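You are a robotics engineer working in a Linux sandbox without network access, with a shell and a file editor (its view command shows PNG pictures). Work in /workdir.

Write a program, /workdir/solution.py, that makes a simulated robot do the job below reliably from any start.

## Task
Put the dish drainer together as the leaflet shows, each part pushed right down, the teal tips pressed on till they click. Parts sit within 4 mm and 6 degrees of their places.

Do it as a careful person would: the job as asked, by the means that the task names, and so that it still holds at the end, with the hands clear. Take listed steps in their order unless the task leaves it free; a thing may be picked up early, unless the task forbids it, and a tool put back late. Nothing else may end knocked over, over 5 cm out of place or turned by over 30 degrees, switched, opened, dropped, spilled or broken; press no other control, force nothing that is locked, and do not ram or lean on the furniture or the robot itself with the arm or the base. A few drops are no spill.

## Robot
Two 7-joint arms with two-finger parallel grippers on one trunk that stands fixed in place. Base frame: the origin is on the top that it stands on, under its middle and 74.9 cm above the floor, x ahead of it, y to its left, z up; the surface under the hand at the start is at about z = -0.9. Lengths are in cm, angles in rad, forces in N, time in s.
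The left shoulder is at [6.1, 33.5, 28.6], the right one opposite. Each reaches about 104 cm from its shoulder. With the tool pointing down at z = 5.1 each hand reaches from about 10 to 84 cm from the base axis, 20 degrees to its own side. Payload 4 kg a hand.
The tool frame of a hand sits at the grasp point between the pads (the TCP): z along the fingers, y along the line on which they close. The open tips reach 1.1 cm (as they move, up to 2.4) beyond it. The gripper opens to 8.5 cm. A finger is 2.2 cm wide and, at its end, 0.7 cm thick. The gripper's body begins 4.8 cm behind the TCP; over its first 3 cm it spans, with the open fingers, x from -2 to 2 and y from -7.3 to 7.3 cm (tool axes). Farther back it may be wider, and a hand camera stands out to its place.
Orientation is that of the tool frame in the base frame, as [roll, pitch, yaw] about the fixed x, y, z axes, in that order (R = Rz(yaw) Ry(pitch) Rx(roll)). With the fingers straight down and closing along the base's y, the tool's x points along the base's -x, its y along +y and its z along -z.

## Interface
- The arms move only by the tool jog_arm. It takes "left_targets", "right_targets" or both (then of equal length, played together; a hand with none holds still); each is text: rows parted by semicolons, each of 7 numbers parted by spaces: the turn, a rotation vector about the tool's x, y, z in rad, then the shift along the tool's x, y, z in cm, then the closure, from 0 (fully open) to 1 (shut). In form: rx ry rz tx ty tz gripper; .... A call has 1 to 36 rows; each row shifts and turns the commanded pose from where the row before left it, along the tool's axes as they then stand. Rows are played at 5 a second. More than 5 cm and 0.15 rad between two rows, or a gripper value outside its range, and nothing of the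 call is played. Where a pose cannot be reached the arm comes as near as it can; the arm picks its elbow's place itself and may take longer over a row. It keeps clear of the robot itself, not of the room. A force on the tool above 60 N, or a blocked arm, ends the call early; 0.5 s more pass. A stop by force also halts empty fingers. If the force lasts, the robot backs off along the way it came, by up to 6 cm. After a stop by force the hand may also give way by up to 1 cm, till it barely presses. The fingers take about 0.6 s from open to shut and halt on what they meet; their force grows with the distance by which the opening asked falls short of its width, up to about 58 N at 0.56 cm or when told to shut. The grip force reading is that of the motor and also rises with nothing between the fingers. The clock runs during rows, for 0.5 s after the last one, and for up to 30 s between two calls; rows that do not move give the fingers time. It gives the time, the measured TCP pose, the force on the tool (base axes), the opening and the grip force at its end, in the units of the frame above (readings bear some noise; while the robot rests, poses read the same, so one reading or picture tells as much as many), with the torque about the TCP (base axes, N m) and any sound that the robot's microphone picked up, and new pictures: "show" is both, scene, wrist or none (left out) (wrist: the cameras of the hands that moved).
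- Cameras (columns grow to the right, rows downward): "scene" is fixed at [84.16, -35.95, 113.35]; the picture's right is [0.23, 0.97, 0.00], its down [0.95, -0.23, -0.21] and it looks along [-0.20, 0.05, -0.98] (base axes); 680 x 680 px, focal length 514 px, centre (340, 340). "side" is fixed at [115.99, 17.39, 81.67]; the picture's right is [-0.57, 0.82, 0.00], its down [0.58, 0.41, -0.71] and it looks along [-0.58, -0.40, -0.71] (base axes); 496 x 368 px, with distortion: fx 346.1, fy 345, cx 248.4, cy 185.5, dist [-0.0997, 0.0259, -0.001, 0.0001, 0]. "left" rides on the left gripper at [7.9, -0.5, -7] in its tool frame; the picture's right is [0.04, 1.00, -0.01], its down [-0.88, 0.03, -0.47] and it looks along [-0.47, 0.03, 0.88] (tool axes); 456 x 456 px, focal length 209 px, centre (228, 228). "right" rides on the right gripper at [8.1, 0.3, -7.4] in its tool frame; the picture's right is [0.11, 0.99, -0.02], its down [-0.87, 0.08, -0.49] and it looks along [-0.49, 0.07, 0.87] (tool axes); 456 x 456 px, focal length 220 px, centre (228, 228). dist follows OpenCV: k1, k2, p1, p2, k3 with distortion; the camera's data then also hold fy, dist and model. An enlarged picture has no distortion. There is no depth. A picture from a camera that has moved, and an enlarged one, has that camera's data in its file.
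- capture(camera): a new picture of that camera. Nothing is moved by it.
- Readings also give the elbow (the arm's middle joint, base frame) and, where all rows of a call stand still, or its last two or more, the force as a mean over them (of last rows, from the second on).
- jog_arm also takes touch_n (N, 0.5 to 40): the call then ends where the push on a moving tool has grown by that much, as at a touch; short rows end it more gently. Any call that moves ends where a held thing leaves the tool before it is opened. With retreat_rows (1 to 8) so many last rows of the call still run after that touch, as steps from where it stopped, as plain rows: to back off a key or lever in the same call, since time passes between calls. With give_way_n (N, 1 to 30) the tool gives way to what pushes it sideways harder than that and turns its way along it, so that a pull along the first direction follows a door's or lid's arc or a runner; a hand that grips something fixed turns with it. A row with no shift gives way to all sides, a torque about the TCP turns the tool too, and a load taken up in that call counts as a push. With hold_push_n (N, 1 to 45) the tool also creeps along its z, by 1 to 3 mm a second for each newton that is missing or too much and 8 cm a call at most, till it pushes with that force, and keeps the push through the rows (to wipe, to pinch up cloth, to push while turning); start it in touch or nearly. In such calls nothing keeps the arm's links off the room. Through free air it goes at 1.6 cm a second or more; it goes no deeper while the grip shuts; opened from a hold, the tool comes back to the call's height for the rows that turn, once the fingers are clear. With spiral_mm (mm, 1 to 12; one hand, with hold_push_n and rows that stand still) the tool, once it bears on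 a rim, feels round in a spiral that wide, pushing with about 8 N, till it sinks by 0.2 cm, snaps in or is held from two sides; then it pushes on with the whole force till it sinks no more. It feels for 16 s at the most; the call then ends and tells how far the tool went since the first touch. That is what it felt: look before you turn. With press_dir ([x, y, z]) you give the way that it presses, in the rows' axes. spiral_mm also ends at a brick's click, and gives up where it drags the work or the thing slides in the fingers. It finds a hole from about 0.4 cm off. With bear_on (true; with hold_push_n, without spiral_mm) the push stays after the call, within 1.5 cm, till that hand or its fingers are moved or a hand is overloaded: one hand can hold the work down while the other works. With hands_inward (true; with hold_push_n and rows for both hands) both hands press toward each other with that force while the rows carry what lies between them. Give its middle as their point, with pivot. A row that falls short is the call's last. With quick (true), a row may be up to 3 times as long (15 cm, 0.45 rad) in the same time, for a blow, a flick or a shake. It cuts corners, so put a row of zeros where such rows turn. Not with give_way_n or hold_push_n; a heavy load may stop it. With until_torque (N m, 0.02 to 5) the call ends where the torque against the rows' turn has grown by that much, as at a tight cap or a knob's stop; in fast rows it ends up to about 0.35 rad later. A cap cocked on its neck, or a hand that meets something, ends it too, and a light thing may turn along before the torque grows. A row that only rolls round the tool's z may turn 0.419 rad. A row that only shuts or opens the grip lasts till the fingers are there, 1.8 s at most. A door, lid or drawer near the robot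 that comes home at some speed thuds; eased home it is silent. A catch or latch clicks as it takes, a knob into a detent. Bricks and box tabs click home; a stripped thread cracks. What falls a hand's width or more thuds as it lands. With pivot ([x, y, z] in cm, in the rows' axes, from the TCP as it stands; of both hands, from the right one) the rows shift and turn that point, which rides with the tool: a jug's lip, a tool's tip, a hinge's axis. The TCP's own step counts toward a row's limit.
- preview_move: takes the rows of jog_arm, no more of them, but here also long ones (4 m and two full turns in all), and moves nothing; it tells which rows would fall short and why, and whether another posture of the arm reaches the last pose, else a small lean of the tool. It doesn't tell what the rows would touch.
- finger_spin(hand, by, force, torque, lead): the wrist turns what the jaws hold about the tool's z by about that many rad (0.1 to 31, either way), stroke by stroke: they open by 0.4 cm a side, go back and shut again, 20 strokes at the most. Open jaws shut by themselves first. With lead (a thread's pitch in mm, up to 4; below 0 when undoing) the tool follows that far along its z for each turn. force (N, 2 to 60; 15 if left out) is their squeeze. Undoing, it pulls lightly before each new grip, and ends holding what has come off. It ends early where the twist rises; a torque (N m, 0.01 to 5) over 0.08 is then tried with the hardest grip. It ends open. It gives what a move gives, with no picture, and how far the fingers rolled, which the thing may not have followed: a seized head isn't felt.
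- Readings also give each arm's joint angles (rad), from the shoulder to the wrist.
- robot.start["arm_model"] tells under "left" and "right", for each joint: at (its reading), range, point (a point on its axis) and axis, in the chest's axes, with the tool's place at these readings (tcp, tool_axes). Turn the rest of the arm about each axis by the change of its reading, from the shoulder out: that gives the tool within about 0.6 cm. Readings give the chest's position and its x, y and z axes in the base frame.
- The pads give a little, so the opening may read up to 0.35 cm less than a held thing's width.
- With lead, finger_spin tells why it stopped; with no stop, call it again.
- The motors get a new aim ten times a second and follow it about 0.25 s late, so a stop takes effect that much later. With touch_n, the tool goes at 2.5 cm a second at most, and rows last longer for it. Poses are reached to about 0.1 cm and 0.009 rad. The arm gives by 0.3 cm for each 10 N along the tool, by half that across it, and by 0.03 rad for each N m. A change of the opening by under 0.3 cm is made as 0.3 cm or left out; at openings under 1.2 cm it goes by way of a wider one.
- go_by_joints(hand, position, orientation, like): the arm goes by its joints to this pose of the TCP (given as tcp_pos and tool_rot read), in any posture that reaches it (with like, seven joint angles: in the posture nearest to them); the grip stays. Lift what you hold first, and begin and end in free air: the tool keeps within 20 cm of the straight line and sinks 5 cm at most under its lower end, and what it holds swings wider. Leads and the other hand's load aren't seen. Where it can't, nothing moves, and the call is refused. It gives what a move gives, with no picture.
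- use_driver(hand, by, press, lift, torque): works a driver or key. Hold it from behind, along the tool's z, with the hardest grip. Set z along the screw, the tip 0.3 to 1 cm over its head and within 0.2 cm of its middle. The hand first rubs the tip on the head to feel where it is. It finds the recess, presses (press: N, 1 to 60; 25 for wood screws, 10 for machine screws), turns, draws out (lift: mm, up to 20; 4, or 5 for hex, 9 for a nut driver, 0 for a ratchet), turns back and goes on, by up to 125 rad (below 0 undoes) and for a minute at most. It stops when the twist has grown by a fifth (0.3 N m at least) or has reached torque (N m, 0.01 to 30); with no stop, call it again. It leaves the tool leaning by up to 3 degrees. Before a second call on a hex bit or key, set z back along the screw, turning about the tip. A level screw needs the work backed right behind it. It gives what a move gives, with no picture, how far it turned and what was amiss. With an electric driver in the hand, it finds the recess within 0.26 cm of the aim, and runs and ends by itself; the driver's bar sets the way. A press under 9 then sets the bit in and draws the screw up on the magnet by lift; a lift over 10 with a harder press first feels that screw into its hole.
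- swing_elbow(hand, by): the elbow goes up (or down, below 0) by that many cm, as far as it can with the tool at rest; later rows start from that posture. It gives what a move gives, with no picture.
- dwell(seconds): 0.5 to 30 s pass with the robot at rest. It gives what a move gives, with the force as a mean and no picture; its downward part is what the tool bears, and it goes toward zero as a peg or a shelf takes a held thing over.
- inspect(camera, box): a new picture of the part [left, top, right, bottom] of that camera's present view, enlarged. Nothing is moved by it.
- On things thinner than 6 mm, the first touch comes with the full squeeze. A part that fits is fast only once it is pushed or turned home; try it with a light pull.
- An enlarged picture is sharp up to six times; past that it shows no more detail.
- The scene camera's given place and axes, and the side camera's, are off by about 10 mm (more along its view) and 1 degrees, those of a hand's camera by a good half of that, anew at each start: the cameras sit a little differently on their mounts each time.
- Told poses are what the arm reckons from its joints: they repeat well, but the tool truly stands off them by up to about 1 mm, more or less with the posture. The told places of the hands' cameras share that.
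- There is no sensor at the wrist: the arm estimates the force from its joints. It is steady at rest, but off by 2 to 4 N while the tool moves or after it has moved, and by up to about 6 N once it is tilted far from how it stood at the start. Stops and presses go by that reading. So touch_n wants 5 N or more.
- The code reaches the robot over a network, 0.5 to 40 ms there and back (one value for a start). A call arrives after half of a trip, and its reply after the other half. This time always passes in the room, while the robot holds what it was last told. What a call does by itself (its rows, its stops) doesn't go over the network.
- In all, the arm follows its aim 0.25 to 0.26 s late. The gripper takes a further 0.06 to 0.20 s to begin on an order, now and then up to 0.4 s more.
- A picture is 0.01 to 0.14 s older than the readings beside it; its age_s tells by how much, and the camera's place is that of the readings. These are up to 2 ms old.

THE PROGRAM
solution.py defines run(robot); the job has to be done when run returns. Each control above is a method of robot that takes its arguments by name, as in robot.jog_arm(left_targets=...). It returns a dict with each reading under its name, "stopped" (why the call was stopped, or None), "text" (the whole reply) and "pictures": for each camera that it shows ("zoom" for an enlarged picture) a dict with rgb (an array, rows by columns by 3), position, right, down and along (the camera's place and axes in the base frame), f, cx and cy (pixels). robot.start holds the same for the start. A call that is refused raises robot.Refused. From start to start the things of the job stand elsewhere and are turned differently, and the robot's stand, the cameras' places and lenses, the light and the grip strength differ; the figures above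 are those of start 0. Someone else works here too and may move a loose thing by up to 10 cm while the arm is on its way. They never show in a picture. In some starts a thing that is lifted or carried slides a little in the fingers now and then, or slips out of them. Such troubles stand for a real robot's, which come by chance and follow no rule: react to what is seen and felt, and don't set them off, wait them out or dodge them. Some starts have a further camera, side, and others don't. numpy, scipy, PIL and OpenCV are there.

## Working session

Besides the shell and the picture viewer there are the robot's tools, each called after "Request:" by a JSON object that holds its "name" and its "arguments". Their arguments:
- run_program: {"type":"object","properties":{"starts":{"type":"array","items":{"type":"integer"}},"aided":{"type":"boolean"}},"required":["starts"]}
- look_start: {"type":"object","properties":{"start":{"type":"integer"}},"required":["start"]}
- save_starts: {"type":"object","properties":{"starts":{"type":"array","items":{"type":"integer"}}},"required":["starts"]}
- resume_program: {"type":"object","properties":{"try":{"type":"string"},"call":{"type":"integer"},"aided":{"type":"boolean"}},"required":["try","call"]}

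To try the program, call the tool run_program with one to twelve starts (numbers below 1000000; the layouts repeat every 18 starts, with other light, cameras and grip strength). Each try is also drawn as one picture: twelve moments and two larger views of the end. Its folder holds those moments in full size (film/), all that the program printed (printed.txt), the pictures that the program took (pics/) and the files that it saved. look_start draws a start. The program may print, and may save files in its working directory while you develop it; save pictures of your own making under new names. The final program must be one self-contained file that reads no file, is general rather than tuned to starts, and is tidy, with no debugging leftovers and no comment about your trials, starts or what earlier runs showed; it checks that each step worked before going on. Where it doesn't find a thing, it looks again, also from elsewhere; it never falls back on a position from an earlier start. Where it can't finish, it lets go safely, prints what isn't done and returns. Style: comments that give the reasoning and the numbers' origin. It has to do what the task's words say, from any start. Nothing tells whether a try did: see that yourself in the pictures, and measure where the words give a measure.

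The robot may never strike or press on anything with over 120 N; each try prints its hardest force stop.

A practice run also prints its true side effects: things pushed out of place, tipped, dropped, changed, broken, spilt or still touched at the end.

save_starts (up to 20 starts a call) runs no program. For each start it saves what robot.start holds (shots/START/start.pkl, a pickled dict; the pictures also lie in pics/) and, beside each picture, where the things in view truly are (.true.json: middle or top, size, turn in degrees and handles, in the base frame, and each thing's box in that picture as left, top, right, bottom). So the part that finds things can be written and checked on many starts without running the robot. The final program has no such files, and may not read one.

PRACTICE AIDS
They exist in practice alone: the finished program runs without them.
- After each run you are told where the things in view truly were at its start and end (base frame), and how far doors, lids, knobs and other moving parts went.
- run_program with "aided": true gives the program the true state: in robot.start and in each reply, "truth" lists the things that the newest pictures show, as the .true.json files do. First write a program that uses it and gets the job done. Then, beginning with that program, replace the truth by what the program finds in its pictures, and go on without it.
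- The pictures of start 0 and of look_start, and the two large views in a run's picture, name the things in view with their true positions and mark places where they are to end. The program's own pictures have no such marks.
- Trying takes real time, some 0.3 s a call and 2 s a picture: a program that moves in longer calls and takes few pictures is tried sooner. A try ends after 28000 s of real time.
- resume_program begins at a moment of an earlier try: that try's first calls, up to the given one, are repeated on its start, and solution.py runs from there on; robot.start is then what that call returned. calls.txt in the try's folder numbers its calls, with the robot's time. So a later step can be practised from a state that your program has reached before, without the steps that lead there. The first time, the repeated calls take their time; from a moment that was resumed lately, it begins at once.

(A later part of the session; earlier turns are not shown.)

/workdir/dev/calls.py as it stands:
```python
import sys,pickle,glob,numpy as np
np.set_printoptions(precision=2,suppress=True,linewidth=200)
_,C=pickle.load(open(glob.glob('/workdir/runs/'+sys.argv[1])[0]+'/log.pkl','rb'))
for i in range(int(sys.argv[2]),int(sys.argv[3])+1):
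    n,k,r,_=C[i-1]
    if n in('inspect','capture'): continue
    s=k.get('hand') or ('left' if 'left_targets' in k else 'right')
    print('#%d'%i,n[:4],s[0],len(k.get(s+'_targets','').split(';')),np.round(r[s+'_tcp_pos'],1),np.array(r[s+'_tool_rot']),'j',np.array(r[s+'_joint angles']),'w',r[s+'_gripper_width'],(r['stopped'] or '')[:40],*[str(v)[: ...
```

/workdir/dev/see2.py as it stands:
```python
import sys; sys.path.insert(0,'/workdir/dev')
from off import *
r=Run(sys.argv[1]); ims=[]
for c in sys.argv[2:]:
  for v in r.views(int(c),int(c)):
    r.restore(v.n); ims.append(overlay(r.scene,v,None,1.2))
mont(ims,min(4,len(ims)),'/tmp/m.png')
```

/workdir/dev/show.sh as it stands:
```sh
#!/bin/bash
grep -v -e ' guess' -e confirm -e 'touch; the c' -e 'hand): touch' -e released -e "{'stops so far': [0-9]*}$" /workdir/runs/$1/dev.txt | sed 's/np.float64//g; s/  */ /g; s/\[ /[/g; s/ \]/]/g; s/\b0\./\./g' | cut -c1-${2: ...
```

Request:
{"name": "run_program", "arguments": {"starts": [18,24,29,32,34,30,44,31]}}

```text
start 18: the program ran to its end; ended at 939 s after 746 calls; force stops 0; side effects: none; picture: runs/016_start18/film.png
truly, at the start (base frame, cm): drainer base middle [53.0, -26.4, 0.7], turned 82.0 degrees; tall black hoop middle [43.4, -63.4, 5.0], turned -64.0 degrees; tall black hoop middle [56.0, -59.5, 5.0], turned 16.0 degrees; tall black hoop middle [46.3, -51.5, 5.0], turned -157.0 degrees; low teal hoop middle [50.5, -66.2, 3.2], turned -94.0 degrees; low teal hoop middle [44.0, -56.4, 3.2], turned -106.0 degrees; low teal hoop middle [55.7, -52.1, 3.2], turned -103.0 degrees; black peg middle [72.2, -4.5, 4.5], turned 10.0 degrees; black peg middle [67.6, -1.9, 4.5], turned 67.0 degrees; black peg middle [62.6, -1.7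, 4.5], turned -170.0 degrees; black peg middle [54.8, -4.5, 4.5], turned 169.0 degrees; cutlery holder middle [62.6, 7.9, 4.0], turned -83.0 degrees; black divider middle [73.5, 8.4, 5.1], turned 83.0 degrees; teal tip middle [71.3, -0.9, 0.5], turned 178.0 degrees; teal tip middle [66.7, 1.7, 0.5], turned 162.0 degrees; teal tip middle [63.0, 2.8, 0.5], turned 111.0 degrees
truly, at the end (base frame, cm): drainer base middle [52.7, -26.5, 0.7], turned 82.0 degrees; tall black hoop middle [47.7, -39.1, 6.0], turned -99.0 degrees; tall black hoop middle [48.1, -36.2, 6.1], turned 81.0 degrees; tall black hoop middle [48.6, -33.4, 6.0], turned -98.0 degrees; low teal hoop middle [49.8, -24.8, 4.2], turned -99.0 degrees; low teal hoop middle [49.4, -27.7, 4.2], turned -98.0 degrees; low teal hoop middle [49.0, -30.5, 4.2], turned -98.0 degrees; black peg middle [60.2, -22.8, 5.4], turned -14.0 degrees; black peg middle [59.3, -28.5, 5.4], turned 44.0 degrees; black peg middle [58.6, -34.1, 5.4], turned 151.0 degrees; black peg middle [57.7, -39.8, 5.4], turned 131.0 degrees; cutlery holder middle [51.1, -15.8, 4.9], turned -98.0 degrees; black divider middle [51.1, -15.8, 6.4], turned 82.0 degrees; teal tip middle [59.3, -28.4, 10.3], turned 64.0 degrees; teal tip middle [60.2, -22.8, 10.4], turned 78.0 degrees; teal tip middle [58.6, -34.1, 10.3], turned 25.0 degrees
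The dish drainer is put together.

start 24: the program ran to its end; ended at 1016 s after 803 calls; force stops 0; side effects: none; picture: runs/016_start24/film.png
truly, at the start (base frame, cm): drainer base middle [48.2, -2.1, 1.4], turned -23.0 degrees; tall black hoop middle [40.1, -40.9, 5.4], turned -153.0 degrees; tall black hoop middle [49.4, -42.8, 5.4], turned -29.0 degrees; tall black hoop middle [47.1, -50.3, 5.4], turned -120.0 degrees; low teal hoop middle [43.7, -35.7, 3.7], turned 61.0 degrees; low teal hoop middle [38.0, -45.6, 3.7], turned -146.0 degrees; low teal hoop middle [53.8, -37.4, 3.7], turned 47.0 degrees; black peg middle [60.5, 10.5, 4.9], turned -144.0 degrees; black peg middle [53.6, 13.4, 4.9], turned -84.0 degrees; black peg middle [50.3, 15.9, 4.9], turned 10.0 degrees; black peg middle [49.8, 19.0, 4.9], turned 172.0 degrees; cutlery holder middle [57.2, 25.9, 4.4], turned 158.0 degrees; black divider middle [66.5, 21.1, 5.5], turned 57.0 degrees; teal tip middle [63.6, 15.8, 1.2], turned -155.0 degrees; teal tip middle [58.4, 18.5, 1.2], turned -27.0 degrees; teal tip middle [55.4, 18.3, 1.2], turned 42.0 degrees
truly, at the end (base frame, cm): drainer base middle [48.2, -2.0, 1.4], turned -24.0 degrees; tall black hoop middle [40.5, 4.6, 6.3], turned -24.0 degrees; tall black hoop middle [38.1, 5.7, 6.3], turned -24.0 degrees; tall black hoop middle [43.0, 3.5, 6.3], turned -24.0 degrees; low teal hoop middle [50.4, 0.2, 4.6], turned 156.0 degrees; low teal hoop middle [47.9, 1.3, 4.6], turned -24.0 degrees; low teal hoop middle [45.5, 2.4, 4.6], turned 156.0 degrees; black peg middle [35.1, -3.1, 5.7], turned -139.0 degrees; black peg middle [39.8, -5.2, 5.8], turned -119.0 degrees; black peg middle [44.7, -7.4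, 5.8], turned 33.0 degrees; black peg middle [49.6, -9.6, 5.8], turned 150.0 degrees; cutlery holder middle [58.1, -3.3, 5.3], turned -24.0 degrees; black divider middle [58.1, -3.3, 6.7], turned -25.0 degrees; teal tip middle [49.6, -9.6, 10.3], turned -112.0 degrees; teal tip middle [35.1, -3.2, 10.3], turned 19.0 degrees; teal tip middle [39.8, -5.2, 10.3], turned 117.0 degrees
The dish drainer is put together.

start 29: the program ran to its end; ended at 3497 s after 2978 calls; force stops 0; side effects: none; picture: runs/016_start29/film.png
truly, at the start (base frame, cm): drainer base middle [56.1, -5.5, 1.1], turned 111.0 degrees; tall black hoop middle [67.7, -40.3, 5.4], turned -58.0 degrees; tall black hoop middle [79.2, -32.5, 5.4], turned -15.0 degrees; tall black hoop middle [66.4, -26.9, 5.4], turned -88.0 degrees; low teal hoop middle [79.6, -38.0, 3.6], turned 130.0 degrees; low teal hoop middle [66.1, -31.3, 3.6], turned 79.0 degrees; low teal hoop middle [76.1, -24.3, 3.6], turned -97.0 degrees; black peg middle [68.2, 19.8, 4.8], turned 53.0 degrees; black peg middle [62.8, 23.2, 4.8], turned -65.0 degrees; black peg middle [57.1, 21.1, 4.8], turned -143.0 degrees; black peg middle [53.5, 20.1, 4.8], turned -135.0 degrees; cutlery holder middle [56.2, 33.7, 4.4], turned -101.0 degrees; black divider middle [65.5, 34.4, 5.5], turned 104.0 degrees; teal tip middle [68.3, 27.5, 0.9], turned -4.0 degrees; teal tip middle [61.2, 26.2, 0.9], turned -118.0 degrees; teal tip middle [57.9, 24.9, 0.9], turned -55.0 degrees
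truly, at the end (base frame, cm): drainer base middle [56.1, -5.6, 1.1], turned 111.0 degrees; tall black hoop middle [56.8, -16.3, 6.4], turned -69.0 degrees; tall black hoop middle [57.9, -19.1, 6.4], turned -69.0 degrees; tall black hoop middle [55.8, -13.7, 6.4], turned -69.0 degrees; low teal hoop middle [54.7, -10.9, 4.7], turned 111.0 degrees; low teal hoop middle [53.8, -8.2, 4.5], turned 111.0 degrees; low teal hoop middle [52.7, -5.5, 4.5], turned -69.0 degrees; black peg middle [62.8, -4.1, 5.8], turned 29.0 degrees; black peg middle [60.8, 1.2, 5.8], turned -73.0 degrees; black peg middle [64.8, -9.4, 5.8], turned -168.0 degrees; black peg middle [66.9, -14.8, 5.8], turned -156.0 degrees; cutlery holder middle [49.4, 3.1, 5.3], turned -69.0 degrees; black divider middle [49.4, 3.1, 6.8], turned 111.0 degrees; teal tip middle [64.9, -9.4, 10.7], turned 17.0 degrees; teal tip middle [66.8, -15.0, 12.5], turned -82.0 degrees; teal tip middle [66.9, -14.8, 10.6], turned -154.0 degrees
Trying anew, as the tip does not stand in its place.
Trying anew, as the tip does not stand in its place.
Trying anew, as the peg is not seen where it was.
Trying anew, as the right arm did not reach its goal.
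Trying anew, as the right arm did not reach its goal.
Trying anew, as the right arm did not reach its goal.
Trying anew, as the right arm did not reach its goal.
Trying anew, as the tip is no longer where it was.
Trying anew, as the fingers missed the tip.
Trying anew, as the left arm did not reach its goal.
Trying anew, as the fingers missed the tip.
Trying anew, as the fingers missed the tip.
Trying anew, as the fingers missed the tip.
Trying anew, as the hand met something on its way down to the tip.
Trying anew, as the hand met something on its way down to the tip.
Trying anew, as the hand met something on its way down to the tip.
Trying anew, as the hand met something on its way down to the tip.
Trying anew, as the hand met something on its way down to the tip.
Trying anew, as the hand met something on its way down to the tip.
Giving up, as a tip could not be fitted.
Not fitted: 2 x tip

start 32: the program ran to its end; ended at 925 s after 767 calls; force stops 0; side effects: none; picture: runs/016_start32/film.png
truly, at the start (base frame, cm): drainer base middle [55.1, 6.4, 1.0], turned 92.0 degrees; tall black hoop middle [57.3, -27.6, 5.0], turned -137.0 degrees; tall black hoop middle [69.6, -20.5, 5.0], turned 135.0 degrees; tall black hoop middle [61.6, -16.3, 5.0], turned -91.0 degrees; low teal hoop middle [68.7, -30.7, 3.3], turned 57.0 degrees; low teal hoop middle [60.0, -23.1, 3.3], turned -160.0 degrees; low teal hoop middle [67.8, -25.3, 3.3], turned 96.0 degrees; black peg middle [64.1, 36.6, 4.4], turned 18.0 degrees; black peg middle [61.8, 33.7, 4.4], turned -151.0 degrees; black peg middle [55.5, 29.2, 4.4], turned 130.0 degrees; black peg middle [52.0, 30.0, 4.4], turned 51.0 degrees; cutlery holder middle [50.1, 39.5, 4.0], turned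 -26.0 degrees; black divider middle [56.6, 46.0, 5.0], turned 126.0 degrees; teal tip middle [59.9, 42.1, 0.8], turned -9.0 degrees; teal tip middle [59.0, 36.5, 0.8], turned 62.0 degrees; teal tip middle [55.0, 34.7, 0.8], turned 63.0 degrees
truly, at the end (base frame, cm): drainer base middle [55.2, 6.3, 1.0], turned 91.0 degrees; tall black hoop middle [52.6, -3.3, 5.8], turned -88.0 degrees; tall black hoop middle [52.6, -5.9, 5.8], turned 91.0 degrees; tall black hoop middle [52.5, -0.6, 5.8], turned -88.0 degrees; low teal hoop middle [52.3, 7.4, 4.1], turned 92.0 degrees; low teal hoop middle [52.3, 4.7, 4.2], turned -88.0 degrees; low teal hoop middle [52.4, 2.1, 4.1], turned 92.0 degrees; black peg middle [61.5, 5.5, 5.3], turned -24.0 degrees; black peg middle [61.4, 10.8, 5.3], turned -180.0 degrees; black peg middle [61.6, 0.3, 5.3], turned 102.0 degrees; black peg middle [61.8, -5.0, 5.3], turned 21.0 degrees; cutlery holder middle [52.1, 15.9, 4.9], turned -89.0 degrees; black divider middle [52.1, 15.9, 6.2], turned -89.0 degrees; teal tip middle [61.5, 5.5, 9.8], turned 22.0 degrees; teal tip middle [61.4, 10.8, 9.8], turned 173.0 degrees; teal tip middle [61.6, 0.3, 9.8], turned 124.0 degrees
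Trying anew, as the divider is no longer where it was.
Trying anew, as the tip is no longer where it was.
The dish drainer is put together.

start 34: the program ran to its end; ended at 968 s after 816 calls; force stops 0; side effects: none; picture: runs/016_start34/film.png
truly, at the start (base frame, cm): drainer base middle [44.9, 13.6, 1.1], turned 114.0 degrees; tall black hoop middle [62.6, -19.5, 5.0], turned 180.0 degrees; tall black hoop middle [72.0, -13.6, 5.0], turned -5.0 degrees; tall black hoop middle [64.5, -5.2, 5.0], turned -54.0 degrees; low teal hoop middle [68.7, -8.5, 3.4], turned -178.0 degrees; low teal hoop middle [59.8, -15.8, 3.4], turned -32.0 degrees; low teal hoop middle [55.9, -11.7, 3.4], turned 108.0 degrees; black peg middle [44.0, 42.4, 4.5], turned -155.0 degrees; black peg middle [40.5, 38.4, 4.5], turned 10.0 degrees; black peg middle [37.5, 34.7, 4.5], turned -127.0 degrees; black peg middle [33.0, 32.2, 4.5], turned 51.0 degrees; cutlery holder middle [28.3, 45.1, 4.1], turned -62.0 degrees; black divider middle [37.2, 51.9, 5.1], turned 130.0 degrees; teal tip middle [44.7, 46.0, 0.9], turned -118.0 degrees; teal tip middle [40.1, 42.4, 0.9], turned -32.0 degrees; teal tip middle [34.4, 42.1, 0.9], turned 151.0 degrees
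truly, at the end (base frame, cm): drainer base middle [44.9, 13.6, 1.1], turned 114.0 degrees; tall black hoop middle [46.2, 3.9, 5.9], turned 114.0 degrees; tall black hoop middle [47.3, 1.5, 6.0], turned -66.0 degrees; tall black hoop middle [45.1, 6.2, 5.9], turned -66.0 degrees; low teal hoop middle [43.0, 11.1, 4.2], turned 114.0 degrees; low teal hoop middle [44.0, 8.6, 4.2], turned -66.0 degrees; low teal hoop middle [41.9, 13.5, 4.2], turned 114.0 degrees; black peg middle [55.2, 5.8, 5.3], turned 154.0 degrees; black peg middle [48.9, 20.0, 5.3], turned -27.0 degrees; black peg middle [51.0, 15.2, 5.3], turned -148.0 degrees; black peg middle [53.1, 10.5, 5.3], turned 31.0 degrees; cutlery holder middle [38.5, 21.1, 4.9], turned -66.0 degrees; black divider middle [38.5, 21.1, 6.3], turned 113.0 degrees; teal tip middle [53.0, 10.5, 9.8], turned -138.0 degrees; teal tip middle [55.2, 5.8, 9.8], turned 51.0 degrees; teal tip middle [51.0, 15.2, 9.8], turned -154.0 degrees
The dish drainer is put together.

start 30: the program ran to its end; ended at 1463 s after 1166 calls; force stops 0; side effects: none; picture: runs/016_start30/film.png
truly, at the start (base frame, cm): drainer base middle [51.2, -11.8, 0.9], turned 82.0 degrees; tall black hoop middle [46.3, -44.3, 5.0], turned 116.0 degrees; tall black hoop middle [57.1, -42.3, 5.0], turned -115.0 degrees; tall black hoop middle [48.5, -39.9, 5.0], turned 105.0 degrees; low teal hoop middle [58.8, -47.2, 3.2], turned -134.0 degrees; low teal hoop middle [50.7, -33.0, 3.2], turned 80.0 degrees; low teal hoop middle [57.7, -37.1, 3.2], turned -87.0 degrees; black peg middle [65.6, 11.6, 4.4], turned 153.0 degrees; black peg middle [62.5, 13.6, 4.4], turned 105.0 degrees; black peg middle [59.1, 14.0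, 4.4], turned 117.0 degrees; black peg middle [52.1, 18.2, 4.4], turned 107.0 degrees; cutlery holder middle [62.1, 26.8, 4.0], turned -86.0 degrees; black divider middle [70.9, 23.6, 5.0], turned 69.0 degrees; teal tip middle [70.0, 16.9, 0.7], turned -151.0 degrees; teal tip middle [62.4, 17.2, 0.7], turned 48.0 degrees; teal tip middle [58.2, 21.4, 0.7], turned 116.0 degrees
truly, at the end (base frame, cm): drainer base middle [51.0, -12.0, 0.9], turned 82.0 degrees; tall black hoop middle [46.8, -21.3, 5.9], turned 82.0 degrees; tall black hoop middle [47.3, -18.5, 6.0], turned -98.0 degrees; tall black hoop middle [46.3, -24.0, 5.9], turned 82.0 degrees; low teal hoop middle [48.0, -13.1, 4.3], turned -98.0 degrees; low teal hoop middle [48.2, -10.4, 4.3], turned 82.0 degrees; low teal hoop middle [47.6, -15.9, 4.3], turned -98.0 degrees; black peg middle [57.2, -13.9, 5.3], turned 130.0 degrees; black peg middle [56.6, -19.2, 5.3], turned 65.0 degrees; black peg middle [58.0, -8.5, 5.3], turned 7.0 degrees; black peg middle [55.8, -24.6, 5.3], turned 68.0 degrees; cutlery holder middle [49.5, -1.9, 4.9], turned -98.0 degrees; black divider middle [49.5, -1.9, 6.3], turned -98.0 degrees; teal tip middle [58.0, -8.5, 9.9], turned -85.0 degrees; teal tip middle [56.6, -19.2, 9.9], turned -68.0 degrees; teal tip middle [55.8, -24.6, 9.9], turned 33.0 degrees
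Trying anew, as the left arm stopped in row 10 (left hand): the held thing left the tool; the commanded pose is now the measured one.
Trying anew, as the peg does not stand in its place.
Trying anew, as the peg is no longer where it was.
Trying anew, as the peg is no longer where it was.
Trying anew, as the peg is no longer where it was.
Trying anew, as the peg is no longer where it was.
Trying anew, as the right arm stopped in row 22 (right hand): the held thing left the tool; the commanded pose is now the measured one.
The dish drainer is put together.

start 44: the program ran to its end; ended at 937 s after 755 calls; force stops 0; side effects: none; picture: runs/016_start44/film.png
truly, at the start (base frame, cm): drainer base middle [54.8, -15.5, 1.4], turned 101.0 degrees; tall black hoop middle [54.1, -53.5, 5.2], turned -120.0 degrees; tall black hoop middle [66.9, -47.3, 5.2], turned -164.0 degrees; tall black hoop middle [67.9, -42.8, 5.2], turned -143.0 degrees; low teal hoop middle [63.8, -56.3, 3.6], turned -125.0 degrees; low teal hoop middle [59.0, -44.4, 3.6], turned 79.0 degrees; low teal hoop middle [58.6, -40.1, 3.6], turned -81.0 degrees; black peg middle [74.8, 6.9, 4.7], turned -4.0 degrees; black peg middle [68.3, 6.9, 4.7], turned 91.0 degrees; black peg middle [65.4, 9.3, 4.7], turned -99.0 degrees; black peg middle [60.0, 7.3, 4.7], turned -133.0 degrees; cutlery holder middle [60.8, 19.8, 4.3], turned -96.0 degrees; black divider middle [72.3, 19.9, 5.3], turned 94.0 degrees; teal tip middle [74.3, 10.4, 1.2], turned 84.0 degrees; teal tip middle [68.6, 14.6, 1.2], turned -81.0 degrees; teal tip middle [65.3, 13.6, 1.2], turned 123.0 degrees
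truly, at the end (base frame, cm): drainer base middle [54.7, -15.5, 1.4], turned 101.0 degrees; tall black hoop middle [53.3, -22.7, 6.1], turned -79.0 degrees; tall black hoop middle [53.8, -25.2, 6.1], turned -79.0 degrees; tall black hoop middle [54.3, -27.8, 6.1], turned -79.0 degrees; low teal hoop middle [52.2, -17.5, 4.4], turned -78.0 degrees; low teal hoop middle [51.7, -15.0, 4.4], turned 101.0 degrees; low teal hoop middle [52.7, -20.1, 4.4], turned -79.0 degrees; black peg middle [59.9, -10.2, 5.6], turned -22.0 degrees; black peg middle [60.9, -15.3, 5.6], turned 72.0 degrees; black peg middle [61.9, -20.3, 5.6], turned -132.0 degrees; black peg middle [62.9, -25.3, 5.6], turned -152.0 degrees; cutlery holder middle [50.2, -7.0, 5.1], turned -79.0 degrees; black divider middle [50.2, -7.0, 6.5], turned 101.0 degrees; teal tip middle [59.9, -10.2, 9.9], turned -173.0 degrees; teal tip middle [61.9, -20.3, 10.0], turned -160.0 degrees; teal tip middle [62.9, -25.2, 10.0], turned 29.0 degrees
Trying anew, as the fingers missed the tip.
The dish drainer is put together.

start 31: the program ran to its end; ended at 1531 s after 1218 calls; force stops 0; side effects: none; picture: runs/016_start31/film.png
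truly, at the start (base frame, cm): drainer base middle [52.3, -9.9, 0.8], turned 89.0 degrees; tall black hoop middle [48.8, -40.1, 5.1], turned 7.0 degrees; tall black hoop middle [59.8, -41.2, 5.1], turned 0.0 degrees; tall black hoop middle [60.3, -31.8, 5.1], turned 86.0 degrees; low teal hoop middle [58.8, -47.6, 3.3], turned -97.0 degrees; low teal hoop middle [47.7, -46.1, 3.3], turned -120.0 degrees; low teal hoop middle [48.6, -33.7, 3.3], turned 92.0 degrees; black peg middle [70.7, 13.3, 4.5], turned -76.0 degrees; black peg middle [65.8, 11.9, 4.5], turned 31.0 degrees; black peg middle [60.7, 14.0, 4.5], turned -33.0 degrees; black peg middle [55.0, 14.0, 4.5], turned 17.0 degrees; cutlery holder middle [57.9, 25.3, 4.1], turned -100.0 degrees; black divider middle [71.3, 24.6, 5.2], turned 87.0 degrees; teal tip middle [69.0, 16.5, 0.6], turned 170.0 degrees; teal tip middle [65.8, 15.5, 0.6], turned 107.0 degrees; teal tip middle [62.1, 18.5, 0.6], turned 76.0 degrees
truly, at the end (base frame, cm): drainer base middle [52.2, -9.9, 0.8], turned 89.0 degrees; tall black hoop middle [49.0, -20.1, 6.0], turned 89.0 degrees; tall black hoop middle [48.9, -23.0, 6.0], turned 89.0 degrees; tall black hoop middle [49.0, -17.2, 6.0], turned 89.0 degrees; low teal hoop middle [49.1, -8.6, 4.3], turned -91.0 degrees; low teal hoop middle [49.0, -14.4, 4.2], turned -91.0 degrees; low teal hoop middle [49.1, -11.5, 4.2], turned 89.0 degrees; black peg middle [59.1, -5.3, 5.5], turned -92.0 degrees; black peg middle [58.9, -16.7, 5.5], turned 0.0 degrees; black peg middle [59.0, -11.0, 5.5], turned -64.0 degrees; black peg middle [58.9, -22.4, 5.5], turned -12.0 degrees; cutlery holder middle [49.3, 0.5, 5.0], turned -91.0 degrees; black divider middle [49.3, 0.5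, 6.5], turned -91.0 degrees; teal tip middle [58.8, -16.7, 10.3], turned -167.0 degrees; teal tip middle [59.0, -11.0, 10.3], turned -170.0 degrees; teal tip middle [60.7, -21.1, 1.5], turned -84.0 degrees
Trying anew, as the divider is no longer where it was.
Trying anew, as the fingers missed the tip.
Trying anew, as the fingers missed the tip.
Trying anew, as the fingers missed the tip.
Trying anew, as the tip does not stand in its place.
Trying anew, as the tip is no longer where it was.
Trying anew, as no tip was found that can be taken.
Trying anew, as no tip was found that can be taken.
Trying anew, as no tip was found that can be taken.
Trying anew, as no tip was found that can be taken.
Trying anew, as no tip was found that can be taken.
Trying anew, as no tip was found that can be taken.
Trying anew, as no tip was found that can be taken.
Trying anew, as no tip was found that can be taken.
Trying anew, as no tip was found that can be taken.
Trying anew, as no tip was found that can be taken.
Trying anew, as no tip was found that can be taken.
Trying anew, as no tip was found that can be taken.
Giving up, as a tip could not be fitted.
Not fitted: 1 x tip
```

```bash
cd /workdir; N=9 python3 dev/sum.py '016*' | cut -c1-190
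```

```text
016_start18 plans 16 pre (0.87, '7') sight (0.57, '15') F {'0': 44, '4': 44, '12': 26, '14': 26} check>=0.75 lat<=0.14 z -0.16..0.33 tilt<=0.049 | 938.7 #746 real 1326 s;
     189.9 #159 === TAMP 0 low hoop right (0)
     376.1 #321 === TAMP 4 tall hoop right (4)
     741.7 #601 BASE LOST 0.66 (12)
     759.9 #617 BASE LOST 0.68 (12)
016_start24 plans 16 pre (0.81, '7') sight (0.72, '13') F {'12': 31, '13': 31, '14': 31, '15': 31} check>=0.60 lat<=0.17 z -0.17..0.39 tilt<=0.072 | 1015.6 #803 real 1594 s
     466.6 #380 SLID ((0.96), 226) 118.30 120.5 (7)
     654.5 #548 BASE LOST 0.70 (12)
     675.1 #568 BASE LOST 0.71 (12)
     675.1 #570 === TAMP 12 tip right (12)
     760.0 #631 === TAMP 13 tip right (13)
     842.9 #692 === TAMP 14 tip right (14)
     929.1 #754 === TAMP 15 tip right (15)
016_start29 plans 30 pre (0.0, '14') sight (0.59, '12') F {'7': 26, '12': 44, '13': 31} check>=0.26 lat<=0.37 z -0.10..1.25 tilt<=0.048 | 3496.6 #2978 real 4599 
     546.9 #442 BASE LOST 0.72 (8)
     656.5 #532 SLID ((0.88), 142) 64.10 64.49 (11)
     675.2 #546 BASE LOST 0.63 (11)
     728.3 #582 TROUBLE the tip does not stand in its place (12)
     747.4 #607 gone? tip 0.16 324 [ 66.89 -15.00 9.80] (12)
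     747.4 #607 FOUND tip 0.73 230 [ 69.09 -14.30 1.75] up [ 0. 1. -0.] (12)
     816.0 #642 TROUBLE the tip does not stand in its place (12)
     835.0 #667 gone? tip 0.46 297 [ 66.82 -14.73 10.96] (12)
     905.6 #717 BASE LOST 0.69 (12)
016_start30 plans 26 pre (0.0, '11') sight (0.66, '11') F {'3': 44} check>=0.18 lat<=0.28 z -0.51..0.67 tilt<=0.045 | 1462.7 #1166 real 1860 
     304.2 #265 === TAMP 3 tall hoop right (3)
     477.0 #409 SLID ((1.0), 194) 109.7 116.5 (7)
     621.0 #511 > jog_arm {} stopped in row 10 (left hand): the held thing left the tool; the commanded pose is now the {'he(10)
     621.0 #511 TROUBLE the left arm stopped in row 10 (left hand): the held thing left the tool; the commanded pose is now (10)
     621.0 #511 DROPPED at [57.57 -6.72 20.41] (10)
     645.4 #537 FOUND peg 0.98 254 [74.03 5.32 -0.08] up [ 0. 1. -0.] (10)
     702.1 #571 RELAY 0 (10)
     806.1 #641 SLID ((0.90), 125) 59.75 79.0 (11)
     809.1 #644 SLID ((0.87), 122) 55.1 90.99 (11)
016_start31 plans 21 pre (0.03, '13') sight (0.6, '12') F {'12': 31} check>=0.26 lat<=0.19 z -0.13..0.69 tilt<=0.030 | 1531.1 #1218 real 1926 
     428.2 #360 TROUBLE the divider is no longer where it was (7)
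     536.1 #443 SLID ((0.80), 83) 32.65 39.0 (8)
     709.2 #579 TROUBLE the fingers missed the tip (12)
     759.5 #618 TROUBLE the fingers missed the tip (12)
     819.2 #659 TROUBLE the fingers missed the tip (12)
     877.6 #704 SLID ((0.69), 53) 16.15 22.0 (12)
     879.1 #706 SLID ((1.0), 17) 12.35 20.5 (12)
     896.1 #721 TROUBLE the tip does not stand in its place (12)
     913.8 #746 gone? tip 0.15 316 [ 59.27 -22.65 9.99] (12)
016_start32 plans 18 pre (0.0, '14') sight (0.82, '15') F {'7': 44} check>=0.69 lat<=0.20 z -0.11..0.33 tilt<=0.027 | 925.0 #767 real 1336 s;
     425.5 #357 TROUBLE the divider is no longer where it was (7)
     505.2 #418 === TAMP 7 divider left (7)
     771.2 #648 TROUBLE the tip is no longer where it was (14)
     794.1 #676 gone? tip 0.01 353 [59.84 42.05 -0.06] (14)
016_start34 plans 17 pre (0.77, '7') sight (0.76, '14') F {'2': 26, '7': 31, '12': 37, '13': 37, '14': 26, '15': 31} check>=0.65 lat<=0.48 z -0.11..0.45 tilt<=0.038 | 967.9 #816 real 1434 s;
     472.7 #398 RETRY (7)
     685.0 #590 === TAMP 12 tip left (12)
     747.2 #648 === TAMP 13 tip left (13)
     805.2 #703 RELAY 0 (14)
016_start44 plans 17 pre (0.81, '9') sight (0.76, '7') F {'8': 26, '9': 26, '10': 26, '11': 26} check>=0.60 lat<=0.12 z -0.06..0.09 tilt<=0.040 | 936.9 #755 real 1315 s;
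     765.9 #633 TROUBLE the fingers missed the tip (14)
     787.0 #661 gone? tip 0.09 249 [57.69 14.11 0.37] (14)
```

```bash
cd /workdir && bash dev/show.sh 016_start29 170 | awk '/PLAN 12/{p=1} p' | grep -v -e fallen -e guesses | head -64
```

```text
 675.2 #548 === PLAN 12 tip right cost 2.0 at [51.625 27.436 -.008] lean .31 .31 open 3.4 [. . 2.142]
 691.5 #552 pre-grasp .94 90 [-.065 .093 -.] [-. . .]
 697.2 #556 pre-grasp .93 90 [.012 .001 -.] [-. . .]
 701.4 #559 gripped 1.75 of 1.76 [-.4, .2, -.1] [-.014 .056 .111]
 709.3 #565 sight 1.75 peg .69/117 base .79/257 tip .83/54 [-.08 -.01 .05] [.002 -.002 .]
 711.0 #567 sight 1.75 peg .68/100 base .74/249 tip .89/53 [.05 -.01 -.] [.006 .004 .001]
 715.4 #570 touch .84 [-.018 -.023 .837] [1.3, -1.4, -.4]
 716.9 #571 push 12 [-.058 -.073 .797] [1.9, -1.4, 12.0] 1.75
 718.4 #572 push 20 [-.008 -.103 .747] [1.5, -1.4, 19.0] 1.75
 720.0 #573 push 26 [-.138 -.173 -.243] [.2, -.6, 21.1] 1.75
 721.5 #574 push 26 [-.388 -.493 -3.443] [1.9, -3.2, 1.2] 1.75
 728.3 #582 CHECK .26 91 [.046 -.107 .027] tilt .006 tip base [56.173 -5.707 -.497]
 728.3 #582 TROUBLE the tip does not stand in its place
 747.4 #607 SEARCH [66.89, -15.008] 252 20
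 747.4 #607 gone? tip .16 324 [66.89 -15.008 9.802]
 747.4 #607 FOUND tip .73 230 [69.099 -14.309 1.759] up [. 1. -.]
 747.4 #607 missing {}
 747.4 #607 === PLAN 12 tip right cost 2.1 at [57.947 24.809 -.011] lean .31 .31 open 3.4 [. . 2.142]
 777.1 #610 pre-grasp .96 90 [.002 .08 -.] [-. . .]
 782.6 #613 pre-grasp .94 90 [-.024 .007 .] [-. . -.]
 787.0 #616 gripped 1.71 of 1.76 [-1.4, -.3, -2.1] [-.011 .065 .11]
 794.6 #622 sight 1.71 peg .99/85 base .76/272 tip .89/53 [-.07 -.04 .07] [.006 .005 .001]
 796.3 #624 sight 1.71 peg .97/77 base .90/283 tip .89/53 [.06 -.01 -.02] [. .001 .]
 797.6 #626 sight 1.71 peg .96/79 base .88/266 tip .89/53 [.01 .02 -.01] [.002 .003 .]
 801.9 #629 touch .82 [.104 -.008 .823] [1.0, .6, -.3]
 803.4 #630 push 12 [.024 -.048 .793] [2.3, .0, 12.2] 1.71
 804.9 #631 push 20 [-.046 -.088 .713] [2.2, -.2, 19.8] 1.71
 806.4 #632 push 26 [-.056 -.108 .373] [.1, .0, 23.1] 1.71
 808.0 #633 push 26 [-.036 -.058 .363] [.3, -.2, 26.5] 1.71
 809.5 #634 > jog_arm {'hold_push_n': 31, 'press_dir': [-.3479242283820263, -.03768482316367964, .9367649573974752]} {'heard': 'snap'}
 809.5 #634 push 31 [-.096 -.088 -.107] [.7, .1, 26.8] 1.71
 816.0 #642 CHECK .31 89 [-.148 -.123 1.25] tilt .011 tip base [56.144 -5.63 -.657]
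 816.0 #642 TROUBLE the tip does not stand in its place
 835.0 #667 SEARCH [66.826, -14.735] 282 20
 835.0 #667 gone? tip .46 297 [66.826 -14.735 10.962]
 870.3 #692 SEARCH [56.144, -5.63] 302 20
 905.6 #717 SEARCH [41.334, -18.331] 322 20
 905.6 #717 BASE LOST .6917266187050359
 905.6 #717 base refound .6917266187050359 [.067 .003 -.031] -.0015777998593911047
 944.3 #742 SEARCH [72.212, -33.231] 342 20
 968.3 #767 SEARCH [92.826, -14.735] 362 20
 991.2 #793 SEARCH [79.826, 7.781] 382 20
1007.4 #818 SEARCH [53.826, 7.781] 402 20
1045.5 #845 SEARCH [53.826, -37.252] 422 20
1066.4 #871 SEARCH [59.719, 28.282] 442 20
1066.4 #871 FOUND tip .54 219 [41.41 -19.216 2.607] up [-. .949 .316]
1066.4 #871 missing {}
1066.4 #871 === PLAN 12 tip right cost 2.9 at [61.285 26.109 -.045] lean .47 .47 open 3.4 [. . 2.142]
1083.4 #874 pre-grasp .93 87 [-.039 .103 -.] [-. . .]
1088.5 #877 pre-grasp .94 87 [-.004 .02 -.] [-. . -.]
1093.0 #880 gripped 1.71 of 1.76 [-1.3, -.9, -1.7] [.092 .086 -.014]
1101.7 #886 SLID ((.7777777777777778), 54) 20.7 23.0
1101.7 #886 sight 1.71 peg .95/38 base .87/189 tip .89/55 [.61 -.07 -.57] [.001 -.118 .001]
1103.4 #888 sight 1.71 peg .00/0 base .95/146 tip .93/55 [-.03 . .02] [-.002 -.008 -.]
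1103.4 #888 TROUBLE the peg is not seen where it was
1127.1 #915 SEARCH [66.791, -14.818] 468 20
1127.1 #915 missing {}
1148.4 #921 BASE LOST .673202614379085
1148.4 #921 base refound .6916802610114192 [-.071 -.172 .125] -.0011457840202768743
1148.4 #923 SLID ((.6363636363636364), 22) 7.1 16.0
1148.4 #923 sight 1.71 peg .76/116 base .89/284 tip .95/39 [.97 -. -1.3] [-.016 -.196 -.003]
1152.8 #925 TROUBLE the right arm did not reach its goal
1173.9 #933 BASE LOST .7023026315789473
1173.9 #933 base refound .7098360655737705 [-.053 -.229 .094] -.002312306417601828
```

```bash
cd /workdir/dev && python3 see2.py 016_start29 566 567 625 626 641 642 581 582
```

```text
(no output)
```

View /tmp/m.png

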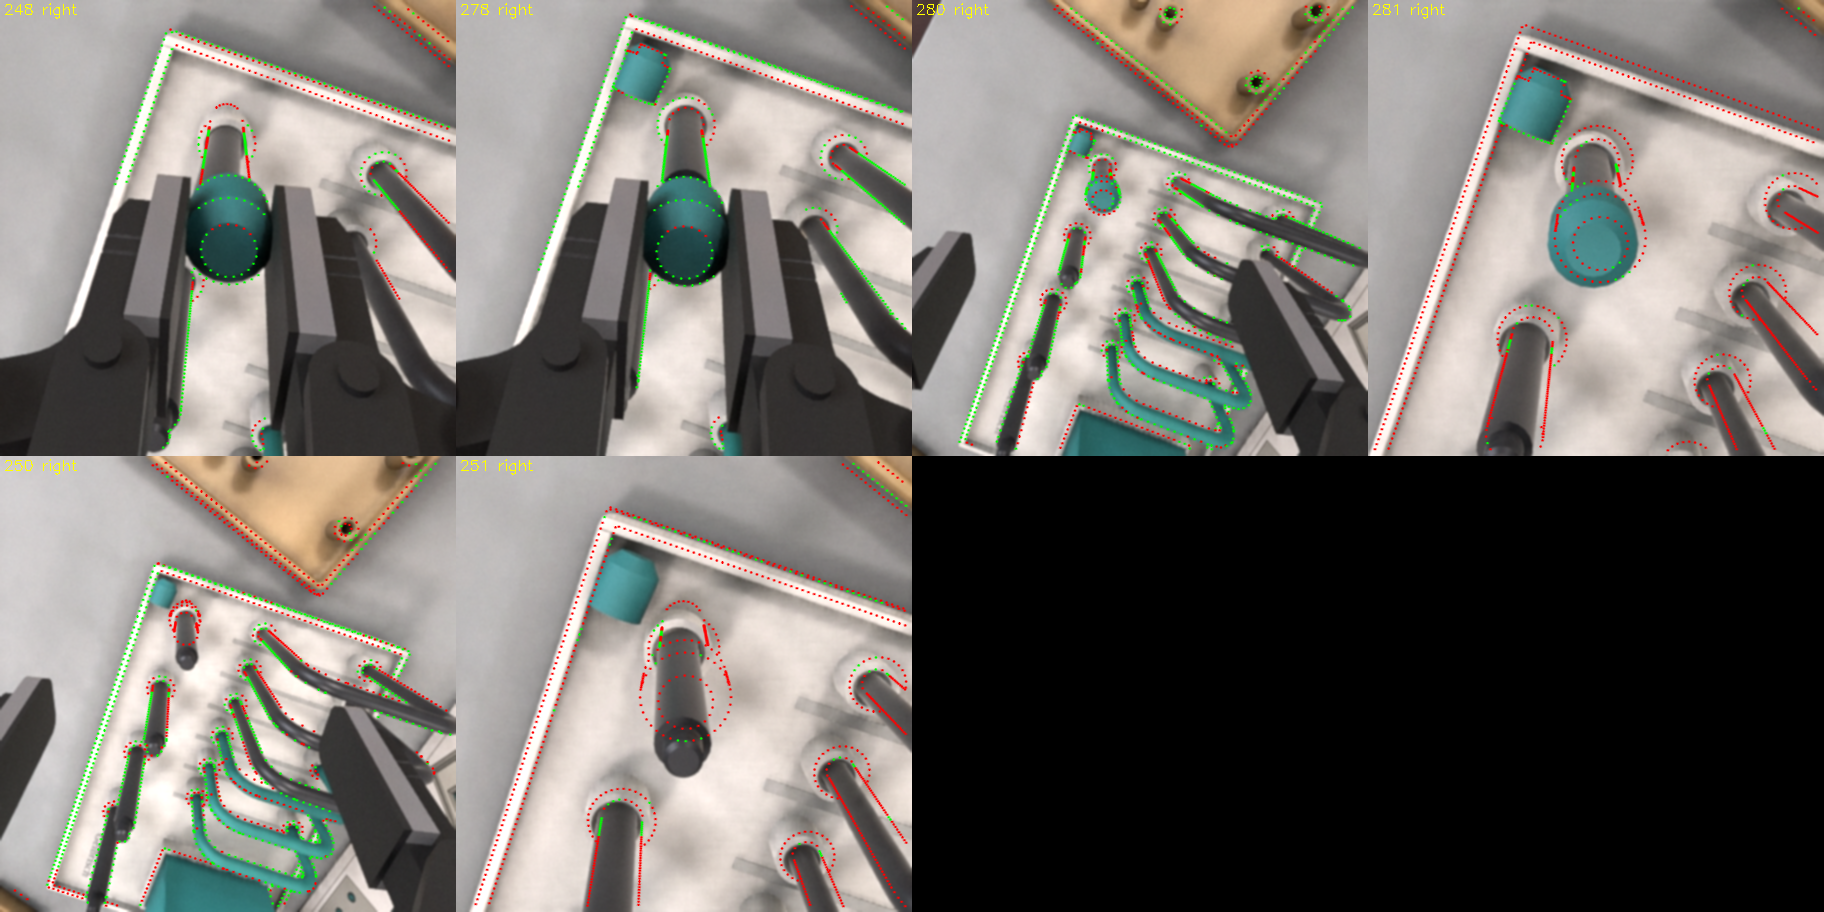

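```bash
cd /workdir && for r in 29 31 24 18; do grep -h "CAL1" runs/016_start$r/dev.txt | cut -c1-160;  grep CHECK runs/016_start$r/dev.txt | head -22| sed 's/.*base//' | tr -d '[]' | awk '{printf "%s ", $3}'; echo; done; bash dev/show.sh 016_start31 150 | awk '/PLAN 12/{p=1} p' | grep -v -e fallen -e guesses -e 'missing {}' | head -56
```

```text
  58.9 #39 CAL1 30.980621284698554 [56.201 -5.662 -0.472] [-0.227 -0.303 -0.601] [-0.003  0.008 -0.003] [0.998 0.869] 21
  87.2 #67 CAL1 31.054555624545923 [56.18  -5.565 -0.516] [-0.449  0.383  0.854] [-0.01   0.002  0.   ] [0.999 0.872] 21
-0.476 -0.487 -0.487 -0.561 -0.548 -0.571 -0.571 -0.558 -0.516 -0.631 -0.607 -0.495 -0.497 -0.657 -0.59 -0.57 -0.568 -0.66 -0.543 -0.562 
  57.0 #39 CAL1 30.964053468934402 [52.381 -9.868 -0.879] [ 0.193 -0.353 -0.329] [0.006 0.001 0.011] [0.994 0.871] 21
  85.9 #68 CAL1 30.879967409022594 [52.29  -9.939 -0.746] [-0.37   0.38   0.371] [ 0.002 -0.007  0.003] [0.999 0.831] 21
-0.765 -0.752 -0.799 -0.817 -0.857 -0.866 -0.776 -0.686 -0.927 -0.837 -0.884 -0.871 -0.941 -0.788 -0.875 -0.914 
  59.8 #40 CAL1 28.942824016999985 [48.33  -2.132 -0.136] [ 0.214 -1.071  0.026] [-0.01  -0.01   0.003] [0.998 0.847] 21
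  90.2 #70 CAL1 28.86007705351612 [48.269 -2.061 -0.091] [ 0.256 -0.294  0.194] [-0.004 -0.015  0.006] [0.999 0.841] 21
-0.084 -0.048 -0.1 -0.114 -0.11 -0.137 -0.027 -0.066 -0.138 -0.07 -0.066 -0.073 -0.001 -0.229 -0.258 -0.041 -0.144 -0.135 -0.005 -0.068 -0.13 -0.022 
  59.1 #40 CAL1 30.982913446213267 [ 52.937 -26.414  -0.84 ] [ 0.409  0.172 -1.114] [-0.003 -0.002 -0.003] [0.999 0.914] 21
  89.8 #70 CAL1 31.04206120938163 [ 52.923 -26.442  -0.93 ] [ 0.148 -0.302  0.521] [-0.    -0.009  0.001] [0.987 0.853] 21
-0.902 -0.902 -0.922 -0.908 -0.933 -0.949 -0.978 -0.956 -0.951 -1.001 -0.907 -0.9 -1.026 -1.024 -1.008 -1.098 -1.026 -0.997 -0.859 -0.871 -1.027 -1.022 
 678.0 #566 === PLAN 12 tip right cost 1.7 at [53.438 18.277 -.255] lean .16 .16 open 3.3 [. . 1.842]
 693.2 #570 pre-grasp .94 84 [-.066 -.026 -.] [-. -. .]
 698.3 #574 pre-grasp .95 83 [-.016 .002 -.] [-. . -.]
 707.0 #577 gripped 2.26 of 1.75 [-2.0, -.8, -.2] [.066 .064 .112]
 709.2 #579 TROUBLE the fingers missed the tip
 730.6 #607 SEARCH [53.438, 18.277] 267 20
 730.6 #607 === PLAN 12 tip right cost 2.0 at [53.794 18.27 -.273] lean .16 .16 open 3.3 [. . 1.842]
 743.5 #610 pre-grasp .92 85 [-.023 -.074 -.] [. . -.]
 748.6 #613 pre-grasp .95 76 [-.003 -.012 -.001] [. . -.]
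 757.3 #616 gripped 2.29 of 1.75 [-2.6, -1.8, .9] [-.075 -.002 .063]
 759.5 #618 TROUBLE the fingers missed the tip
 781.1 #646 SEARCH [53.794, 18.271] 289 20
 781.1 #646 === PLAN 12 tip right cost 2.0 at [54.106 18.233 -.293] lean .16 .16 open 3.3 [. . 2.342]
 802.9 #651 pre-grasp .95 84 [-.058 -.008 -.] [-. -. .]
 808.3 #654 pre-grasp .95 84 [.009 .008 -.] [-. -. .]
 817.0 #657 gripped 2.26 of 1.75 [.6, -3.8, 1.5] [-.04 .067 -.061]
 819.2 #659 TROUBLE the fingers missed the tip
 845.5 #687 SEARCH [54.107, 18.233] 311 20
 845.5 #687 === PLAN 12 tip right cost 2.1 at [63.277 19.519 -.3] lean .31 .31 open 3.3 [. . 2.142]
 858.3 #690 pre-grasp .97 90 [. -.106 .] [-. . .]
 863.4 #693 pre-grasp .94 90 [-.011 .006 .] [-. . .]
 868.5 #696 gripped 1.7 of 1.75 [-.8, -.1, 1.6] [-.019 .067 -.076]
 876.0 #702 sight 1.7 peg .72/117 base .94/264 tip .60/52 [-.11 -.01 .04] [-.01 .006 -.001]
 877.6 #704 SLID ((.6981132075471698), 53) 16.15 22.0
 877.6 #704 sight 1.7 peg .79/107 base .93/314 tip 1.00/43 [.79 -.01 -.88] [-.002 -.228 .002]
 879.1 #706 SLID ((1.0), 17) 12.35 20.5
 879.1 #706 sight 1.7 peg 1.00/1 base .99/136 tip 1.00/36 [-.13 -.01 -.31] [-.001 -.195 .]
 883.7 #709 touch .66 [-.127 -.135 .664] [-.6, -.5, 1.9]
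 885.2 #710 push 12 [-.147 -.165 .654] [1.0, 1.3, 12.3] 1.7
 886.7 #711 push 20 [-.137 -.215 .664] [.7, 1.0, 20.0] 1.7
 888.2 #712 push 26 [-.107 -.245 .654] [.1, .7, 25.8] 1.7
 889.7 #713 push 31 [-.087 -.285 .634] [-.4, .3, 31.4] 1.7
 896.1 #721 CHECK .26 88 [.148 .123 .686] tilt .005 tip base [52.27 -9.92 -.941]
 896.1 #721 TROUBLE the tip does not stand in its place
 913.8 #746 SEARCH [59.279, -22.653] 341 20
 913.8 #746 gone? tip .15 316 [59.279 -22.653 9.999]
 913.8 #746 FOUND tip .76 200 [59.749 -21.258 1.441] up [. 1. -.]
 913.8 #746 === PLAN 12 tip right cost 2.8 at [54.5 18.357 -.309] lean .16 .16 open 3.3 [. . 2.342]
 943.6 #749 pre-grasp .93 70 [-.038 -.156 -.001] [. . -.]
 948.5 #752 pre-grasp .91 69 [-.007 -.009 -.] [-.001 . .]
 952.8 #755 gripped 1.59 of 1.75 [-.3, -1.2, 4.8] [-.113 -.039 -.519]
 959.9 #761 sight 1.59 peg .95/104 base .65/498 tip .67/43 [-.24 .06 -.03] [.087 .028 -.005]
 961.7 #763 SLID ((1.0), 27) 17.85 18.0
 961.7 #763 sight 1.59 peg 1.00/93 base .62/375 tip 1.00/28 [.01 -.03 -.03] [.13 -.014 -.012]
 963.4 #765 sight 1.59 peg 1.00/100 base .71/364 tip .86/49 [.05 .01 -.05] [.012 -.009 -.001]
 969.2 #769 touch .20 [.09 .01 .209] [-1.2, -2.3, 1.1]
 973.8 #776 CHECK .97 92 [-.049 .138 -.102] tilt .030 tip base [52.277 -9.898 -.788]
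 973.8 #776 === PLAN 13 tip left cost 2.2 at [70.352 18.258 -.302] lean .31 .31 open 3.3 [. . 2.142]
 985.9 #780 pre-grasp .03 91 [.005 -.007 -.] [. . .]
 985.9 #780 TROUBLE the tip is no longer where it was
1008.2 #807 SEARCH [70.352, 18.258] 372 20
1008.2 #807 === PLAN 13 tip left cost 2.2 at [70.083 19.909 -.317] lean .31 .31 open 3.3 [. . 2.142]
1021.9 #811 pre-grasp .99 75 [.018 .064 -.] [-. -. -.]
1027.6 #814 pre-grasp .99 75 [-.01 .005 .] [-. -. .]
1031.9 #817 gripped 1.78 of 1.75 [-.5, -1.0, 1.1] [.038 -.002 .082]
1039.3 #824 sight 1.78 peg .91/204 base .84/598 tip .82/68 [-.02 -.04 .04] [-. .007 .]
```

```bash
cd /workdir/dev && python3 see2.py 016_start31 570 574 613 654 704 752 765 776; python3 calls.py 016_start31 574 579 | cut -c1-160; bash show.sh 016_start44 150 | grep -B5 -A6 "fingers missed"
```

```text
#575 jog_ r 5 [53.4 17.7  4.5] [-3.14 -0.15  1.57] j [ 0.58  1.15 -0.52  0.88  0.41  1.08  0.6 ] w 3.33 
#576 jog_ r 5 [53.4 18.   2.4] [-3.14 -0.15  1.57] j [ 0.59  1.19 -0.51  0.88  0.42  1.05  0.6 ] w 3.33 
#577 jog_ r 2 [53.4 18.   2.4] [-3.14 -0.15  1.57] j [ 0.59  1.19 -0.51  0.88  0.42  1.05  0.6 ] w 2.26 
#578 jog_ r 2 [53.4 18.   2.4] [-3.14 -0.15  1.57] j [ 0.59  1.19 -0.51  0.88  0.42  1.05  0.6 ] w 3.33 
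#579 jog_ r 3 [53.4 17.7  4.5] [-3.14 -0.16  1.57] j [ 0.58  1.15 -0.52  0.89  0.41  1.08  0.6 ] w 3.33 
 738.7 #620 CHECK .91 149 [-.037 -.016 -.036] tilt .024 tip base [54.673 -15.555 -.141]
 738.7 #620 === PLAN 14 tip left cost 2.6 at [57.525 14.114 .375] lean .31 .31 open 3.2 [. . 2.346]
 754.6 #625 pre-grasp .94 84 [.145 -.015 -.001] [-. . .]
 759.1 #628 pre-grasp 1.0 78 [.026 .011 -.001] [. . -.]
 763.5 #631 gripped .0 of 1.58 [-1.4, -.2, .0] [-.073 .03 .11]
 765.9 #633 TROUBLE the fingers missed the tip
 787.0 #661 SEARCH [57.525, 14.114] 272 20
 787.0 #661 gone? tip .09 249 [57.696 14.11 .373]
 787.0 #661 missing {}
 787.0 #661 === PLAN 14 tip right cost 1.7 at [64.077 10.29 .313] lean .16 .16 open 3.2 [. . 2.146]
 800.8 #665 pre-grasp 1.0 83 [.029 -.033 .] [. -. -.]
 805.3 #668 pre-grasp 1.0 84 [-.005 -.001 .] [. -. -.]
```

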